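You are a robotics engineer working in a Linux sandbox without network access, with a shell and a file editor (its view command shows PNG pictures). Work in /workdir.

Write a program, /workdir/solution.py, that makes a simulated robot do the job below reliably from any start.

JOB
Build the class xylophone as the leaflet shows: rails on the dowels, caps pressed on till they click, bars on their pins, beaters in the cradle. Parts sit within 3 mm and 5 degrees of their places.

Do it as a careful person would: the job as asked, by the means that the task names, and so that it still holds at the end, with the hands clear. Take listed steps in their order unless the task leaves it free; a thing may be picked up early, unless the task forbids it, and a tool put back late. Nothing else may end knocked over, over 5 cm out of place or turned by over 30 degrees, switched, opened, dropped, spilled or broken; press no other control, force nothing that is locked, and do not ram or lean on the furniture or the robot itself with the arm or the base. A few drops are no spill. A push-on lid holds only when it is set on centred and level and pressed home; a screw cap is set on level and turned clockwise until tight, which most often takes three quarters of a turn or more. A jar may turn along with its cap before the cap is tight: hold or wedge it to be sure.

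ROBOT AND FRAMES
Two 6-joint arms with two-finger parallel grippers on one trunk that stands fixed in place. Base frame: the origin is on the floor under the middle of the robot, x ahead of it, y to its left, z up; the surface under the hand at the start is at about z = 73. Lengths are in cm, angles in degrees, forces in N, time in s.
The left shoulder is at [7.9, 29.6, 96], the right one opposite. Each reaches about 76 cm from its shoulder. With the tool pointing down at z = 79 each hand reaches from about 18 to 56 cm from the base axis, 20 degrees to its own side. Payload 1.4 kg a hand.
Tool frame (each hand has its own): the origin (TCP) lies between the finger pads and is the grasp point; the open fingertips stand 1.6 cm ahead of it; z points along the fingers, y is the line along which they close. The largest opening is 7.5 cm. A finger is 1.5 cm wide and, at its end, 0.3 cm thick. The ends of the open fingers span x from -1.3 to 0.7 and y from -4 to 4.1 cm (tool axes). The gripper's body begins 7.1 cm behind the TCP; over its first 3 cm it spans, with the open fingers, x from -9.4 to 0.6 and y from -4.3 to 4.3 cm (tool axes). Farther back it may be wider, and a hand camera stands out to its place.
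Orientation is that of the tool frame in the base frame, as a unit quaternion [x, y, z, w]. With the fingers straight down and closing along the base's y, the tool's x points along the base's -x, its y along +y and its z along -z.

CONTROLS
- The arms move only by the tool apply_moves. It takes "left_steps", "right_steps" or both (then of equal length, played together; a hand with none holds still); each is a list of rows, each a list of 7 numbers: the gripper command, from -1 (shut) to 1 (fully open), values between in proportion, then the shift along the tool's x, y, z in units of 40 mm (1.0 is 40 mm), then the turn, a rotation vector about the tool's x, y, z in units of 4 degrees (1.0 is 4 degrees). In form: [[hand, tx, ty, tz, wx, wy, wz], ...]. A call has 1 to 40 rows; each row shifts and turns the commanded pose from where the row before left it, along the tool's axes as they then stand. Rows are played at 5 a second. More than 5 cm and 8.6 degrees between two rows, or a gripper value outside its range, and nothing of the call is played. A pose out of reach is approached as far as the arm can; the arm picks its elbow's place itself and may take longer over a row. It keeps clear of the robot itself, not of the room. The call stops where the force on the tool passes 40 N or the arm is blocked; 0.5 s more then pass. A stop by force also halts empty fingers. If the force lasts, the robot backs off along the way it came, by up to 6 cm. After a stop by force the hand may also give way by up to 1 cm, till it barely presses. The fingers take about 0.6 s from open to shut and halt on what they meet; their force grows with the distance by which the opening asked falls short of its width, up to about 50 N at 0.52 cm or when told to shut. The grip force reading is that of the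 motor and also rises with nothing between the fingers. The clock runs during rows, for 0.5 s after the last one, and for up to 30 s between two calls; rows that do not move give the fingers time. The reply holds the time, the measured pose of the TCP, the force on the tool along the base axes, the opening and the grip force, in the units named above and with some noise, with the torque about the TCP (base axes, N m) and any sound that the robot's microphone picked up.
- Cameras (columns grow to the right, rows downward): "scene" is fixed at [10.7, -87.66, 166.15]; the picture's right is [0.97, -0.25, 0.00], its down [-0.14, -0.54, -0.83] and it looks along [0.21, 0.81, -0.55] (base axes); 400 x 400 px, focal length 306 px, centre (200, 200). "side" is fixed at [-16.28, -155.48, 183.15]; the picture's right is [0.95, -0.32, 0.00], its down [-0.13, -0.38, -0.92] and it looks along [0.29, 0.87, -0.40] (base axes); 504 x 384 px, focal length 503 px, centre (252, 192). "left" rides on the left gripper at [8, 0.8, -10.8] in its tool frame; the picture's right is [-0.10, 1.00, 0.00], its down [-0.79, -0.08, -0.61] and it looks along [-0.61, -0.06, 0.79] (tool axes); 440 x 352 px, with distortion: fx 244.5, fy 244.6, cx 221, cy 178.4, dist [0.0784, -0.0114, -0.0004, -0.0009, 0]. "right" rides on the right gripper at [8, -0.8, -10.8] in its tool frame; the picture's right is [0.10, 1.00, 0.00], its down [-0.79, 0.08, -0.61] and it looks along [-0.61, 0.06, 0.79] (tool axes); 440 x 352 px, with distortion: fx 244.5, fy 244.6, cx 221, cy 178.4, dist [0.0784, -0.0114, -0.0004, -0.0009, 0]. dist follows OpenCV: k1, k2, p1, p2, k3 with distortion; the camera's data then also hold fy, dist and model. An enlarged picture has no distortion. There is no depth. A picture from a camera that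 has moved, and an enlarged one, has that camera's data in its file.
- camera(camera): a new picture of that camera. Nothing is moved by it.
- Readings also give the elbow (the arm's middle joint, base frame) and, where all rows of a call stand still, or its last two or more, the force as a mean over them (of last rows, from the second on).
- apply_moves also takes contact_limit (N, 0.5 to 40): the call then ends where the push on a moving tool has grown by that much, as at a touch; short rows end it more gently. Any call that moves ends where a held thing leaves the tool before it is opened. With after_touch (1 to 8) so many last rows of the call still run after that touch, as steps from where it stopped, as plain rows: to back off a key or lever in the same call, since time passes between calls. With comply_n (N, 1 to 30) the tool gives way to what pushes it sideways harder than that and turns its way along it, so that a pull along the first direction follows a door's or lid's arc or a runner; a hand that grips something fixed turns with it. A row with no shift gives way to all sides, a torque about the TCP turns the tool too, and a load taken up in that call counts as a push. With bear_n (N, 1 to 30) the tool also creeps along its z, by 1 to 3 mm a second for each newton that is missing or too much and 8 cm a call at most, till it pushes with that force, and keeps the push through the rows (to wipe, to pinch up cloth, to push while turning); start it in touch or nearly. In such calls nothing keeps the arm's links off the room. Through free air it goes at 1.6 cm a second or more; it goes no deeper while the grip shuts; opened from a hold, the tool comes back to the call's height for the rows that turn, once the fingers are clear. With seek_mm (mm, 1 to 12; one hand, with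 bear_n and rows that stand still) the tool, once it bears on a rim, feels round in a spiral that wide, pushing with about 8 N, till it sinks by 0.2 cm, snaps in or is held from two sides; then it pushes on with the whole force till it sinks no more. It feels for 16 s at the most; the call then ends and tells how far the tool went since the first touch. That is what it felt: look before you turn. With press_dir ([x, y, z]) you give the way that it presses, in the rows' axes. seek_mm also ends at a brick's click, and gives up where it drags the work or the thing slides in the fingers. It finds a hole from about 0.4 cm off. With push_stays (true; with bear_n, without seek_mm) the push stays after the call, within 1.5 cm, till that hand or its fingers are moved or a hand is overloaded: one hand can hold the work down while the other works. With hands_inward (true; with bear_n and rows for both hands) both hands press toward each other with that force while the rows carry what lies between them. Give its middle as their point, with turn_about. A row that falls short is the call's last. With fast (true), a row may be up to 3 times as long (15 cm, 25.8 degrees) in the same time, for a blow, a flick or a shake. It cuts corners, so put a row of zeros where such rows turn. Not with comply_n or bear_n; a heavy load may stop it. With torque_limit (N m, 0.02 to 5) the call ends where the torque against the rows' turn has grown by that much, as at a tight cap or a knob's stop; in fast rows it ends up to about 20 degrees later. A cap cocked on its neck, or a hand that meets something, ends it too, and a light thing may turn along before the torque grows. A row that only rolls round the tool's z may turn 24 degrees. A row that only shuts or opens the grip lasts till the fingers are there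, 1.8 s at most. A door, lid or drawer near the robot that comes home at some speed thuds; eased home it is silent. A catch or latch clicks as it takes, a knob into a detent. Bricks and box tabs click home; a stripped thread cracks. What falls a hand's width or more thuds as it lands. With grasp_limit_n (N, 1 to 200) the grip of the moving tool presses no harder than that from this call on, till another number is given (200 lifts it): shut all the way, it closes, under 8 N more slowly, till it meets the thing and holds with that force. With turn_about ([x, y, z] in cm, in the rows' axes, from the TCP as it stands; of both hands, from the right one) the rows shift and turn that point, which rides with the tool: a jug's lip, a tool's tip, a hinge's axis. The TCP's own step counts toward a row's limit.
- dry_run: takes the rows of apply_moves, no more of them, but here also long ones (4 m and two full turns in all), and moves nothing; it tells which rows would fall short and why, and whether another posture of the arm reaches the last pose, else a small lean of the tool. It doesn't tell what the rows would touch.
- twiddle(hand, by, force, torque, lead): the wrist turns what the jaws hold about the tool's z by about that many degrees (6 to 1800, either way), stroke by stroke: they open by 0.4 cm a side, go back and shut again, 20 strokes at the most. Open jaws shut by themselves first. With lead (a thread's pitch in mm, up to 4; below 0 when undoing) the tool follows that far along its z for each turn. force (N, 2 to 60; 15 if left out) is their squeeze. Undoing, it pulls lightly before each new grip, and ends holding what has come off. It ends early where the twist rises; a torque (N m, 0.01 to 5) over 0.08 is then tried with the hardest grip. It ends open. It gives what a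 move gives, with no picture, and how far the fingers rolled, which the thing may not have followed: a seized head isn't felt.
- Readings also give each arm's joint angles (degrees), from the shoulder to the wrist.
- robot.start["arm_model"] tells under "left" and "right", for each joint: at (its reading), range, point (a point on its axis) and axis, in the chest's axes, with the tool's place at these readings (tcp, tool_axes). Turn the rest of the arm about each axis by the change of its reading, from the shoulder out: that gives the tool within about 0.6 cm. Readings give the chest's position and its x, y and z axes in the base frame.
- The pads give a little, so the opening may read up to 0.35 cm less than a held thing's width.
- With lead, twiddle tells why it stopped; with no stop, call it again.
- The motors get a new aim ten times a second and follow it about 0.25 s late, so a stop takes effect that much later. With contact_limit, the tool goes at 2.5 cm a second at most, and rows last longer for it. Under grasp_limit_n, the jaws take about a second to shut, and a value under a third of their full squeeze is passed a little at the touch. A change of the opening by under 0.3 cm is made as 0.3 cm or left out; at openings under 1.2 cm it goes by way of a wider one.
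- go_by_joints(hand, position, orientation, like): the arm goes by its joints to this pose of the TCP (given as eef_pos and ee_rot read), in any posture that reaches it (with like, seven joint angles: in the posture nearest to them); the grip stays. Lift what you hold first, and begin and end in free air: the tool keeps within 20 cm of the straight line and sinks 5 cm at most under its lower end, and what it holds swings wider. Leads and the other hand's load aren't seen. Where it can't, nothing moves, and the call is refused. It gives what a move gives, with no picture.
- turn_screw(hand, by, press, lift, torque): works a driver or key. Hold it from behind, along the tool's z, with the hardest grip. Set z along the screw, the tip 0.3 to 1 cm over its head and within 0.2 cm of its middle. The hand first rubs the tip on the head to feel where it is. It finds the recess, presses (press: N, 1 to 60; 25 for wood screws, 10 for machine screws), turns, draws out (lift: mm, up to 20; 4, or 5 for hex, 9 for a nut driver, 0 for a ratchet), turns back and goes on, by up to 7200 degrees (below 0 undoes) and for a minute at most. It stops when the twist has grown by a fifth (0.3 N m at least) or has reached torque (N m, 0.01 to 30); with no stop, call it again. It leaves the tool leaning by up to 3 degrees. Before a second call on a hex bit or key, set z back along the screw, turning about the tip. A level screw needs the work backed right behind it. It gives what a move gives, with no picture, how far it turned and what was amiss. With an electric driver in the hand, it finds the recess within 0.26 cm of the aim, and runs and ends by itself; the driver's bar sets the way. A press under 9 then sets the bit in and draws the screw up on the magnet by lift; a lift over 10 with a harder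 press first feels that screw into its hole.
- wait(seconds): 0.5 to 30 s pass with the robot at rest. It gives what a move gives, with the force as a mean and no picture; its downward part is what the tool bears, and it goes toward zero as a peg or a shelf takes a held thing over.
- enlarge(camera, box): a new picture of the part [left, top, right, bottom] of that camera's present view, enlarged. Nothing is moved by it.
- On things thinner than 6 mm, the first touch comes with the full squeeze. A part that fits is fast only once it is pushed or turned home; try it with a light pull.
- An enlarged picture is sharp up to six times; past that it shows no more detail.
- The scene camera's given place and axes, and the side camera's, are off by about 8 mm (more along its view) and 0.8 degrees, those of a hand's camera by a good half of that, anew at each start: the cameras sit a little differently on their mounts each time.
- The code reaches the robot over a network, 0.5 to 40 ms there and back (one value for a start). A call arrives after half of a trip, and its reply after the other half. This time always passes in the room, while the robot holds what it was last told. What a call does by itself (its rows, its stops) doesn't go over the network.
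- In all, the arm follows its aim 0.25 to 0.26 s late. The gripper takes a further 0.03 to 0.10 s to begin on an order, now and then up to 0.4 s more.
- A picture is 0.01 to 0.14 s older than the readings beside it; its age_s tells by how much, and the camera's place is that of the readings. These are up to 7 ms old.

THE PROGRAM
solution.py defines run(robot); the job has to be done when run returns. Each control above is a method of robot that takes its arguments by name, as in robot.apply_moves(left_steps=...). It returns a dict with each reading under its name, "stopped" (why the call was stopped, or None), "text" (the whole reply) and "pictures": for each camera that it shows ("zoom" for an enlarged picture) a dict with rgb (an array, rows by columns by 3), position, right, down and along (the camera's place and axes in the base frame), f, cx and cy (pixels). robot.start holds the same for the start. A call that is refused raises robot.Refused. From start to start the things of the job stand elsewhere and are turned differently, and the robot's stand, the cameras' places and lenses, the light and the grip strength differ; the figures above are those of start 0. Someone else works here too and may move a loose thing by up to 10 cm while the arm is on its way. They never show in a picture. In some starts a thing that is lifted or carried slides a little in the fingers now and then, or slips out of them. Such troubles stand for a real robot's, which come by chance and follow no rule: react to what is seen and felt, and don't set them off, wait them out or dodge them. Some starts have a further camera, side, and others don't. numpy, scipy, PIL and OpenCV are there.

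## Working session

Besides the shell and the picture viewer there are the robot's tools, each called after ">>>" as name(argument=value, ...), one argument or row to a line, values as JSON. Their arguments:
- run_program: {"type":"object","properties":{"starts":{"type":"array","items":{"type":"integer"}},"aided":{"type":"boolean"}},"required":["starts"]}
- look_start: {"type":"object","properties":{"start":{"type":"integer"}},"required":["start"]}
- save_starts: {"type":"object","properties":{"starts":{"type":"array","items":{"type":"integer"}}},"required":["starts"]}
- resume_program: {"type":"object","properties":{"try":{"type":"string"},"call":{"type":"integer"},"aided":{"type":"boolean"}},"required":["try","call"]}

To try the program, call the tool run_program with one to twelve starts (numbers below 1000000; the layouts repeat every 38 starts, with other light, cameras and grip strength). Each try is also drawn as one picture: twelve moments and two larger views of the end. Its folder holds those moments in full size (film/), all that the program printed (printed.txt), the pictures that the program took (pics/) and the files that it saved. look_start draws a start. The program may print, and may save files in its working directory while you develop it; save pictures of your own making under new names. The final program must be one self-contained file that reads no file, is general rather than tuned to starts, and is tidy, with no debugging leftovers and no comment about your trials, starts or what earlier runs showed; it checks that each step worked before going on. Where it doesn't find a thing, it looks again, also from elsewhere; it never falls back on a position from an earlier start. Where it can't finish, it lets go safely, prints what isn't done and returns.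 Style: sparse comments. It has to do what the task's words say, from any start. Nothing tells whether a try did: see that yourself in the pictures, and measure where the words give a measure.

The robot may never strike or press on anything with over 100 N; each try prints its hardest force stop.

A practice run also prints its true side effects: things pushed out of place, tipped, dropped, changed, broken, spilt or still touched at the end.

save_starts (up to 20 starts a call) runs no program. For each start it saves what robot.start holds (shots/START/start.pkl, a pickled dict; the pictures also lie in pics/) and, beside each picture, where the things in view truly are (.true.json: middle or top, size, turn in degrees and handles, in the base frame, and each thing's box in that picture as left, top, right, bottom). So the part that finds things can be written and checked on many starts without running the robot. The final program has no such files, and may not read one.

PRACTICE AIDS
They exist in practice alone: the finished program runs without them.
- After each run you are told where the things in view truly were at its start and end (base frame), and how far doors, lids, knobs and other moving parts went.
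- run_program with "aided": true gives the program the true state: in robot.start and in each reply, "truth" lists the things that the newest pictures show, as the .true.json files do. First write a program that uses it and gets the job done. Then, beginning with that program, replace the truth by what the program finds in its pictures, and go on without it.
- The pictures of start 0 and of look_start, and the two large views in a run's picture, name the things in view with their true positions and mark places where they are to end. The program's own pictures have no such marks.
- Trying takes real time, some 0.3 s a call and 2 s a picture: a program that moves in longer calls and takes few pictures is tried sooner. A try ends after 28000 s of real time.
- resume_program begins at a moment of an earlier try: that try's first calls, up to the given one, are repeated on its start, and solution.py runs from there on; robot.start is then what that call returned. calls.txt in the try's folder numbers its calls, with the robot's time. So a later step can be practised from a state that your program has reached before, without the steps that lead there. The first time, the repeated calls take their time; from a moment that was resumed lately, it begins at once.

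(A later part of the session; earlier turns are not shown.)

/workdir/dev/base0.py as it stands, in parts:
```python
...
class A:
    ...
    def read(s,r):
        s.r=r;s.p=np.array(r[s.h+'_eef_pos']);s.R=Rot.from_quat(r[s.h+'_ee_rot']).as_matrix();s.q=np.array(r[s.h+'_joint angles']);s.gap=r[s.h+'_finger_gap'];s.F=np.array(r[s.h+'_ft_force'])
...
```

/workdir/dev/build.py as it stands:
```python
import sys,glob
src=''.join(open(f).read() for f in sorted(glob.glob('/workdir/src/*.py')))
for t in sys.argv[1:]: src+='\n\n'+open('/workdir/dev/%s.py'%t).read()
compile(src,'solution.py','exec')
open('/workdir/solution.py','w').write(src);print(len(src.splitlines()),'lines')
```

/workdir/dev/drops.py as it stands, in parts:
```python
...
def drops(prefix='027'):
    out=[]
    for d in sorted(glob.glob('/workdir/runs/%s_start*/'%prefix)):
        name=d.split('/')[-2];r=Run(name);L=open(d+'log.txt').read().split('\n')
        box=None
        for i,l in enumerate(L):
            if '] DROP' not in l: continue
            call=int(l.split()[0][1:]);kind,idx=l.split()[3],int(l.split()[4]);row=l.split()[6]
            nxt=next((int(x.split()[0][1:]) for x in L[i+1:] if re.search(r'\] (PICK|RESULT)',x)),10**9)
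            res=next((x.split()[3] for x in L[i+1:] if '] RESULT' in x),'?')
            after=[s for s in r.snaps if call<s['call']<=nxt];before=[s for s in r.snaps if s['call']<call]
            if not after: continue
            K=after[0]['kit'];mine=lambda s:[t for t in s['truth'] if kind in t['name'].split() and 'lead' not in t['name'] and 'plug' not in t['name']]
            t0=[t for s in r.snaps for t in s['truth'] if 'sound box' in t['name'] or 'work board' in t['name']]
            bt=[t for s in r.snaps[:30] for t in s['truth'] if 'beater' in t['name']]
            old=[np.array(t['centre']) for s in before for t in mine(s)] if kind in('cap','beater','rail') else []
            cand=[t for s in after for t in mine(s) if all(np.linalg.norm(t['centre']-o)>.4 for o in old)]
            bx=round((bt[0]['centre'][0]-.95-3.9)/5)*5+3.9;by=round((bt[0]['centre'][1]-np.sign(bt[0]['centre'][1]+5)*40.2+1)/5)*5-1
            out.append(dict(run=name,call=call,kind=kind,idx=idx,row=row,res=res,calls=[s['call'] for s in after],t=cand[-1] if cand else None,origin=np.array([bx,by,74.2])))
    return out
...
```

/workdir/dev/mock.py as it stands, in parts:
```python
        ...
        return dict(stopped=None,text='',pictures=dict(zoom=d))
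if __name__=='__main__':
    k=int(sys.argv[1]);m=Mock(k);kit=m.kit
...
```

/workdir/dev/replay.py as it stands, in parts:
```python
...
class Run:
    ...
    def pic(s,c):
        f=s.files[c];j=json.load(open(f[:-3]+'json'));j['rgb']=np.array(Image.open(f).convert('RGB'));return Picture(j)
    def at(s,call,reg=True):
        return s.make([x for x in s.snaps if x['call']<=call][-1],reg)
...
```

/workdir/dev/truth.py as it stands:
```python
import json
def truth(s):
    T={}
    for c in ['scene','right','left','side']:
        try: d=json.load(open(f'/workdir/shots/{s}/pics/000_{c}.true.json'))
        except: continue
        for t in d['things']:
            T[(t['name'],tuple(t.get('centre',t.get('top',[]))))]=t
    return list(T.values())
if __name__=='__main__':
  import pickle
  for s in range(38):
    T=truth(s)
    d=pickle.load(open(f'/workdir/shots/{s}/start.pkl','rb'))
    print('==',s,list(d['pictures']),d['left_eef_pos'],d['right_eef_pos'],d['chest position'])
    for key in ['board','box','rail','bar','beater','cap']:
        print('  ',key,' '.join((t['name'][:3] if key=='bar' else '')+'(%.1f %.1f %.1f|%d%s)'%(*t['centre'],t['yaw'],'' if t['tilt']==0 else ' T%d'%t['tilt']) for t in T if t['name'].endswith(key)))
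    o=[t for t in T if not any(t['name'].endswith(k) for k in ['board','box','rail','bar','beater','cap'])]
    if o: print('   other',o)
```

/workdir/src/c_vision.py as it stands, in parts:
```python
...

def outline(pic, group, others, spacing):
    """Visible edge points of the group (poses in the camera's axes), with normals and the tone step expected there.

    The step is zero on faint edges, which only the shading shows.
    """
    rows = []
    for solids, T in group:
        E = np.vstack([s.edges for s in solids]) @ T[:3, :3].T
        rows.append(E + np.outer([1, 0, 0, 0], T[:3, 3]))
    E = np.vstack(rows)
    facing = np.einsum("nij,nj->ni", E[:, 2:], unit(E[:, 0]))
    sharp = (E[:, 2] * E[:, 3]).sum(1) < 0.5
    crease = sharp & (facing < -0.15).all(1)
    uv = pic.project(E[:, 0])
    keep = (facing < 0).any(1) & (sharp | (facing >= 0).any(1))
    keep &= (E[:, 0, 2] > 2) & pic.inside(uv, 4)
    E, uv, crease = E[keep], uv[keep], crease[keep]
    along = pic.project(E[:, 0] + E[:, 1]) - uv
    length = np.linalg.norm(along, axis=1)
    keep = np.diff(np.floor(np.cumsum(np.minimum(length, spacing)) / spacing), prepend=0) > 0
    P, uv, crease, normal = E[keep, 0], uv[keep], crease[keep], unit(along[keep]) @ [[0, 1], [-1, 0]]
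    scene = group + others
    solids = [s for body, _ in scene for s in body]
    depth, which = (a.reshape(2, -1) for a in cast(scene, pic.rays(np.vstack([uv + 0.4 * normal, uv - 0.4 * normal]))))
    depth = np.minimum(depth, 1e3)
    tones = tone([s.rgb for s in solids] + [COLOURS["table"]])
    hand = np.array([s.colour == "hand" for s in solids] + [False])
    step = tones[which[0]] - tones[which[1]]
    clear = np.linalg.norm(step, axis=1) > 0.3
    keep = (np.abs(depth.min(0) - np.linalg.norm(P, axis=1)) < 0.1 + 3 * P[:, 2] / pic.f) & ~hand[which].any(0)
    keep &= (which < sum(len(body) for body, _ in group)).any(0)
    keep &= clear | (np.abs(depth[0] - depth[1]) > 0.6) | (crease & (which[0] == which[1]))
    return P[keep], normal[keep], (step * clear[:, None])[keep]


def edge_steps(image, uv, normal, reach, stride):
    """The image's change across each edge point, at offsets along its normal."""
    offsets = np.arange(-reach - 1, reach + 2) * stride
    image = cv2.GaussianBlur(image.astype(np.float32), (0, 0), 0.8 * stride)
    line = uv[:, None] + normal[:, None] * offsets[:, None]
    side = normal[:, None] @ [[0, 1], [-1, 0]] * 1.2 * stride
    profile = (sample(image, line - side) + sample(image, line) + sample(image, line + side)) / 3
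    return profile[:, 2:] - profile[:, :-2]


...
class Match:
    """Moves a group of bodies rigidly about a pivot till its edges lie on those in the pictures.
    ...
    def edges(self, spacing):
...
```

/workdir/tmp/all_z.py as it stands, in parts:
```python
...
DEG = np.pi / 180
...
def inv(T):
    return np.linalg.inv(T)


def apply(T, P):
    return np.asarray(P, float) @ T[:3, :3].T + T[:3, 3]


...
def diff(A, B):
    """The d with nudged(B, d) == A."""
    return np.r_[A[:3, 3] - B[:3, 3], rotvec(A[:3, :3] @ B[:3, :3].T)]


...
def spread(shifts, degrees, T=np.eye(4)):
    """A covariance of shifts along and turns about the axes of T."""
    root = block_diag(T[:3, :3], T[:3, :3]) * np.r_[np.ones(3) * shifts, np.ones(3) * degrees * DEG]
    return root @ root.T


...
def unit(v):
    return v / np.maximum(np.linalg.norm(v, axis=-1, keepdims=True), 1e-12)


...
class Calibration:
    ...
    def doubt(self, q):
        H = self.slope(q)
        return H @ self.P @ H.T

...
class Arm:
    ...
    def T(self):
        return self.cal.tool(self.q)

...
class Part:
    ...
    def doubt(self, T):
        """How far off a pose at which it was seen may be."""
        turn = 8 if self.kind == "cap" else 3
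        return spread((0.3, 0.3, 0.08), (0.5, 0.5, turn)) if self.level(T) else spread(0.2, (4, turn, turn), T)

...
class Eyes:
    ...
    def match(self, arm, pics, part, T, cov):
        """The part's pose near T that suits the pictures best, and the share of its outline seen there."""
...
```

View /workdir/tmp/a.png

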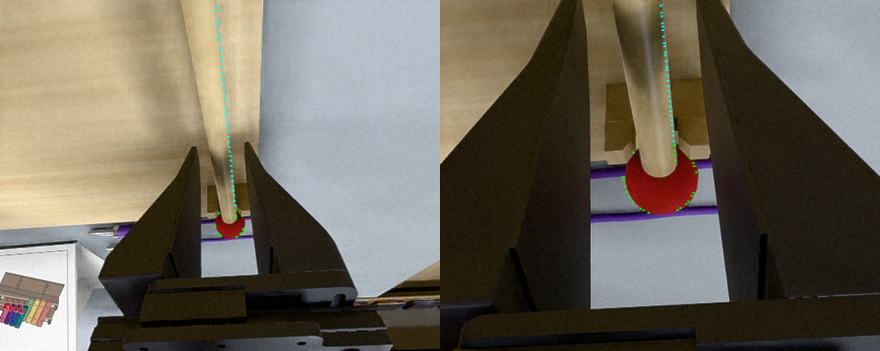

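```bash
cd /workdir && cp src/c_vision.py tmp/c_vision_old.py && python3 - <<'EOF'
s=open('src/c_vision.py').read()
s=s.replace('''    crease = sharp & (facing < -0.15).all(1)
''','''    crease = sharp & (facing < -0.15).all(1)
    leeway = 0.1 + (3 + 0.4 * ~sharp / np.maximum(-facing.min(1), 0.03)) * E[:, 0, 2] / pic.f
''')
s=s.replace('''    E, uv, crease = E[keep], uv[keep], crease[keep]
''','''    E, uv, crease, leeway = E[keep], uv[keep], crease[keep], leeway[keep]
''')
s=s.replace('''    P, uv, crease, normal = E[keep, 0], uv[keep], crease[keep], unit(along[keep]) @ [[0, 1], [-1, 0]]
''','''    P, uv, crease, leeway = E[keep, 0], uv[keep], crease[keep], leeway[keep]
    normal = unit(along[keep]) @ [[0, 1], [-1, 0]]
''')
s=s.replace('''< 0.1 + 3 * P[:, 2] / pic.f) & ~hand''','''< leeway) & ~hand''')
open('src/c_vision.py','w').write(s)
EOF
diff tmp/c_vision_old.py src/c_vision.py; cat dev/load.py; nproc
cat > dev/t63.py <<'EOF'
"""old against new outline on recorded looks"""
from replay import *
import re,multiprocessing as mp
new=outline;src=open('/workdir/tmp/c_vision_old.py').read();g=dict(globals());exec(src[src.index('def outline'):src.index('def edge_steps')],g);old=g['outline']
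def work(name):
    r=Run(name);out=[];calls=[x['call'] for x in r.snaps]
    for l in open(r.d+'log.txt'):
        m=re.match(r'\[(\d+) \d+\]\s+see (lying|held) (\w+) .*box \[(.*?)\]',l)
        if not m or m[3] not in KINDS: continue
        c=int(m[1]);pos=np.array(m[4].split(),float)
        try: e,a,pics=r.at(c)
        except Exception: continue
        if m[2]=='held': part=a.holds;T=a.T@inv(a.grip);cov=spread((0.08,0.06,0.08),(0.7,1.2,0.7),a.T)
        else:
            ps=[p for p in e.kit.parts if p.kind==m[3] and p.T is not None]
            if not ps: continue
            part=min(ps,key=lambda p:np.linalg.norm(apply(inv(e.kit.T),p.T[:3,3])-pos));T=part.T;cov=part.doubt(T)
        res=[]
        for f in (old,new):
            globals()['outline']=f;Match.edges.__globals__['outline']=f
            F,s=e.match(a,pics,part,T,cov);res.append((s,diff(F,T)))
        out.append((name,c,m[2],m[3],res))
    return out
KINDS=sys.argv[1].split(',')
if __name__=='__main__':
    names=[d.split('/')[-1] for p in sys.argv[2:] for d in sorted(glob.glob('/workdir/runs/%s_start*'%p))]
    with mp.Pool(os.cpu_count()) as p: R=[x for o in p.map(work,names,1) for x in o]
    for n,c,w,k,((s0,d0),(s1,d1)) in R:
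        if np.linalg.norm((d0-d1)*(1,1,1,10,10,10))>0.3 or abs(s0-s1)>.12: print(n[-12:],c,w,k,'old %.2f'%s0,d0[:3],d0[3:]/DEG,'new %.2f'%s1,d1[:3],d1[3:]/DEG)
    for k in KINDS:
        for w in ('lying','held'):
            S=np.array([(r[4][0][0],r[4][1][0]) for r in R if r[3]==k and r[2]==w])
            if len(S): print(k,w,len(S),'mean',S.mean(0),'<.75',(S<.75).sum(0),'<.5',(S<.5).sum(0))
EOF
cd dev && time python3 t63.py beater 036 035 | cut -c1-200
```

```text
66a67
>     leeway = 0.1 + (3 + 0.4 * ~sharp / np.maximum(-facing.min(1), 0.03)) * E[:, 0, 2] / pic.f
70c71
<     E, uv, crease = E[keep], uv[keep], crease[keep]
---
>     E, uv, crease, leeway = E[keep], uv[keep], crease[keep], leeway[keep]
74c75,76
<     P, uv, crease, normal = E[keep, 0], uv[keep], crease[keep], unit(along[keep]) @ [[0, 1], [-1, 0]]
---
>     P, uv, crease, leeway = E[keep, 0], uv[keep], crease[keep], leeway[keep]
>     normal = unit(along[keep]) @ [[0, 1], [-1, 0]]
83c85
<     keep = (np.abs(depth.min(0) - np.linalg.norm(P, axis=1)) < 0.1 + 3 * P[:, 2] / pic.f) & ~hand[which].any(0)
---
>     keep = (np.abs(depth.min(0) - np.linalg.norm(P, axis=1)) < leeway) & ~hand[which].any(0)
from util import *
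import glob
def source(upto='z'):
    return ''.join(open(f).read() for f in sorted(glob.glob('/workdir/src/*.py')) if f.split('/')[-1][0]<=upto)
def load(g,upto='z'):
    open('/workdir/tmp/all_%s.py'%upto,'w').write(source(upto))
    n=g['__name__'];exec(compile(source(upto),'/workdir/tmp/all_%s.py'%upto,'exec'),g)
2
036_start525 771 lying beater old 0.58 [0.05 1.05 0.01] [-0.    0.01 -5.7 ] new 0.88 [-0.07  0.04  0.04] [0.   0.05 0.08]
036_start525 795 lying beater old 0.51 [-0.07  0.89 -0.02] [-0.02  0.04 -4.31] new 0.88 [-0.1   0.09 -0.04] [ 0.   -0.11  0.25]
036_start525 814 lying beater old 0.49 [-0.05  0.75 -0.02] [-0.02  0.01 -3.41] new 0.88 [-0.03  0.06 -0.04] [ 0.   -0.12  0.48]
036_start526 865 lying beater old 0.51 [-0.05  0.77 -0.01] [ 0.    0.   -3.55] new 0.87 [-0.15  0.1   0.05] [-0.    0.2   0.31]
036_start526 873 lying beater old 0.37 [0.06 0.91 0.  ] [ 0.    0.01 -5.37] new 0.83 [-0.13 -0.64  0.03] [0.   0.09 3.6 ]
036_start526 913 lying beater old 0.50 [ 0.01 -0.95 -0.02] [-0.    0.    5.37] new 0.86 [-0.03 -0.   -0.03] [ 0.   -0.05 -0.06]
036_start526 921 lying beater old 0.51 [ 0.2  -0.8   0.01] [-0.    0.01  4.84] new 0.79 [0.01 1.   0.04] [-0.01  0.08 -5.45]
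036_start526 931 lying beater old 0.48 [-0.2   1.24 -0.  ] [-0.01  0.08 -6.32] new 0.43 [-0.16  0.47 -0.01] [ 0.   -0.02 -1.98]
036_start527 769 lying beater old 0.51 [0.08 1.2  0.  ] [-0.01  0.   -6.26] new 0.81 [-0.03  0.08  0.06] [0.   0.09 0.16]
036_start527 850 held beater old 0.00 [-0.01  0.    0.  ] [0.01 0.   0.04] new 0.80 [-0.04  0.01  0.  ] [0.14 0.   0.52]
036_start527 856 held beater old 0.00 [-0.01 -0.    0.  ] [-0.02  0.    0.03] new 0.77 [-0.04  0.01  0.  ] [0.1  0.   0.51]
036_start528 768 lying beater old 0.47 [ 0.03  0.79 -0.01] [ 0.01 -0.03 -4.5 ] new 0.89 [-0.05  0.   -0.01] [ 0.   -0.07  0.01]
036_start529 848 lying beater old 0.56 [ 0.    1.05 -0.04] [-0.01  0.01 -5.64] new 0.85 [-0.1   0.04 -0.02] [0.   0.03 0.18]
036_start529 872 lying beater old 0.57 [ 0.    0.96 -0.03] [-0.02  0.01 -5.36] new 0.86 [-0.09  0.03  0.  ] [-0.    0.06  0.01]
036_start529 896 lying beater old 0.60 [-0.1   0.77 -0.04] [-0.03  0.01 -3.71] new 0.87 [-0.14  0.08 -0.03] [ 0.   -0.01  0.21]
036_start529 904 lying beater old 0.39 [0.18 0.89 0.  ] [-0.03  0.02 -5.12] new 0.85 [ 0.04 -0.62  0.03] [0.03 0.11 3.54]
036_start529 953 held beater old 0.34 [-0.01 -0.01 -0.01] [-0.36 -0.    0.16] new 0.53 [-0.01 -0.01 -0.01] [-0.26 -0.    0.3 ]
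036_start529 965 held beater old 0.49 [-0.   -0.01  0.05] [ 0.01 -0.    0.28] new 0.64 [ 0.01 -0.01  0.06] [ 0.08 -0.    0.25]
036_start530 1000 held beater old 0.00 [0.01 0.   0.  ] [ 0.07  0.   -0.1 ] new 0.34 [0.01 0.01 0.01] [0.25 0.   0.04]
036_start530 1006 held beater old 0.94 [ 0.01 -0.   -0.01] [-0.18 -0.   -0.2 ] new 0.61 [-0.02  0.01 -0.08] [-0.5   0.    0.09]
036_start531 832 lying beater old 0.52 [-0.03  1.05 -0.02] [-0.    0.01 -5.64] new 0.83 [-0.1   0.04 -0.  ] [ 0.   -0.01  0.09]
036_start531 856 lying beater old 0.56 [ 0.05  1.05 -0.01] [-0.02  0.01 -5.82] new 0.86 [-0.01  0.03 -0.  ] [-0.   -0.02 -0.03]
036_start531 881 lying beater old 0.35 [0.16 0.68 0.01] [-0.02  0.08 -3.84] new 0.82 [-0.24  0.03 -0.05] [ 0.   -0.27  0.13]
036_start534 731 lying beater old 0.61 [ 0.05  1.19 -0.05] [-0.    0.   -6.33] new 0.75 [-0.05  0.09 -0.01] [ 0.    0.11 -0.01]
036_start535 834 lying beater old 0.51 [0.06 1.09 0.  ] [-0.    0.01 -6.04] new 0.81 [-0.04  0.03  0.05] [-0.   0.1  0. ]
036_start535 858 lying beater old 0.00 [0.05 1.09 0.  ] [-0.01  0.01 -4.45] new 0.78 [-0.01  0.03  0.03] [-0.    0.03  0.05]
036_start559 891 lying beater old 0.60 [ 0.05  1.03 -0.01] [-0.    0.02 -5.65] new 0.86 [-0.07  0.01  0.03] [0.   0.06 0.16]
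036_start559 916 lying beater old 0.54 [ 0.04  0.9  -0.01] [-0.02  0.01 -5.35] new 0.82 [-0.07 -0.03  0.03] [-0.    0.08 -0.06]
035_start513 934 lying beater old 0.60 [ 0.03  0.76 -0.01] [-0.    0.01 -3.88] new 0.88 [-0.05  0.07  0.04] [0.   0.14 0.07]
035_start513 942 lying beater old 0.51 [ 0.05  0.8  -0.01] [-0.    0.01 -5.11] new 0.87 [-0.11 -0.73  0.03] [0.01 0.12 3.71]
035_start513 1022 lying beater old 0.54 [-0.13  0.81 -0.04] [-0.    0.   -4.46] new 0.89 [-0.17 -0.01 -0.04] [ 0.   -0.01  0.21]
035_start513 1029 lying beater old 0.50 [ 0.14  0.89 -0.01] [-0.    0.01 -4.36] new 0.86 [-0.16 -0.63  0.05] [ 0.   -0.    4.44]
035_start514 809 lying beater old 0.49 [ 0.01  0.95 -0.  ] [-0.    0.   -5.56] new 0.79 [-0.07 -0.04  0.02] [0.   0.04 0.03]
035_start514 861 held beater old 0.00 [0.03 0.   0.  ] [ 0.11  0.   -0.21] new 0.73 [0.03 0.   0.01] [ 0.18  0.   -0.14]
035_start514 868 held beater old 0.00 [ 0.03  0.   -0.01] [ 0.02 -0.   -0.24] new 0.73 [ 0.03  0.   -0.  ] [ 0.08 -0.   -0.15]
035_start517 803 lying beater old 0.46 [ 0.04  1.05 -0.03] [-0.01  0.02 -5.66] new 0.84 [-0.04  0.03 -0.01] [0.   0.09 0.15]
035_start517 853 held beater old 0.00 [-0.02 -0.02 -0.03] [-0.77 -0.01  0.48] new 0.60 [ 0.   -0.01 -0.02] [-0.68 -0.01  0.44]
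035_start517 860 held beater old 0.00 [-0.02 -0.02 -0.03] [-0.76  0.    0.49] new 0.39 [ 0.   -0.01 -0.02] [-0.66  0.    0.44]
035_start517 867 held beater old 0.49 [-0.03 -0.02 -0.03] [-0.78 -0.    0.57] new 0.74 [ 0.03 -0.03  0.14] [0.27 0.   0.29]
035_start518 822 lying beater old 0.51 [-0.01  1.03 -0.03] [-0.    0.01 -5.57] new 0.82 [-0.13  0.03  0.  ] [0.   0.09 0.12]
035_start519 856 held beater old 0.71 [0.03 0.01 0.01] [ 0.27  0.01 -0.7 ] new 0.96 [ 0.07 -0.01  0.02] [-0.01 -0.    0.14]
035_start519 880 lying beater old 0.76 [-0.45 -0.03  0.02] [-0.04  0.01  2.69] new 0.79 [ 0.   -0.02  0.01] [-0.13  0.    0.12]
035_start519 896 held beater old 0.77 [-0.01  0.   -0.01] [-0.07 -0.   -0.02] new 0.91 [ 0.16 -0.01 -0.05] [-0.35 -0.02 -1.  ]
035_start519 902 held beater old 0.78 [-0.12 -0.    0.01] [0.49 0.01 0.71] new 0.80 [ 0.15 -0.01 -0.04] [ 0.12 -0.01 -0.8 ]
beater lying 244 mean [0.86 0.91] <.75 [32  4] <.5 [12  3]
beater held 146 mean [0.87 0.91] <.75 [26 21] <.5 [12  4]
real	1m48.327s
user	3m26.462s
sys	0m0.781s
```

```bash
cd /workdir/dev && time python3 t63.py cap,rail,red,teal 036 | cut -c1-200 | tail -50
```

```text
036_start530 341 lying cap old 0.69 [-0.37 -0.16 -0.03] [-0.    0.    4.64] new 0.73 [-0.36 -0.22 -0.04] [-0.    0.01  2.13]
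036_start530 351 lying cap old 0.94 [ 0.07 -0.01  0.03] [ 0.   -0.02  5.19] new 0.83 [ 0.07 -0.03  0.02] [ 0.   -0.02  3.07]
036_start533 856 lying cap old 0.53 [-0.23  0.11 -0.07] [-0.01  0.    0.  ] new 1.00 [-0.07  0.06  0.01] [-0.02  0.03 -0.  ]
cap lying 133 mean [0.95 0.95] <.75 [5 4] <.5 [2 2]
cap held 189 mean [0.93 0.93] <.75 [15 15] <.5 [3 3]
rail lying 81 mean [0.79 0.79] <.75 [21 22] <.5 [1 1]
rail held 78 mean [0.83 0.83] <.75 [4 4] <.5 [0 0]
red lying 51 mean [0.87 0.87] <.75 [5 5] <.5 [1 1]
red held 37 mean [0.83 0.83] <.75 [5 5] <.5 [0 0]
teal lying 56 mean [0.91 0.91] <.75 [4 4] <.5 [0 0]
teal held 35 mean [0.88 0.88] <.75 [2 2] <.5 [1 1]
real	3m3.612s
user	5m47.544s
sys	0m1.306s
```

```bash
cd /workdir && python3 dev/build.py dbg && python3 dev/mock.py 5 2>&1 | tail -3 | cut -c1-300
```

```text
2035 lines
rai@79 rai@125 cap@170 cap@210 cap@252 cap@294 red@335 set0 ora@408 yel@453 gre@497 tea@543 blu@589 pur@634 pin@680 set0 bea@753 bea@796 set2 | looks 12 real 110
not in place: []
```

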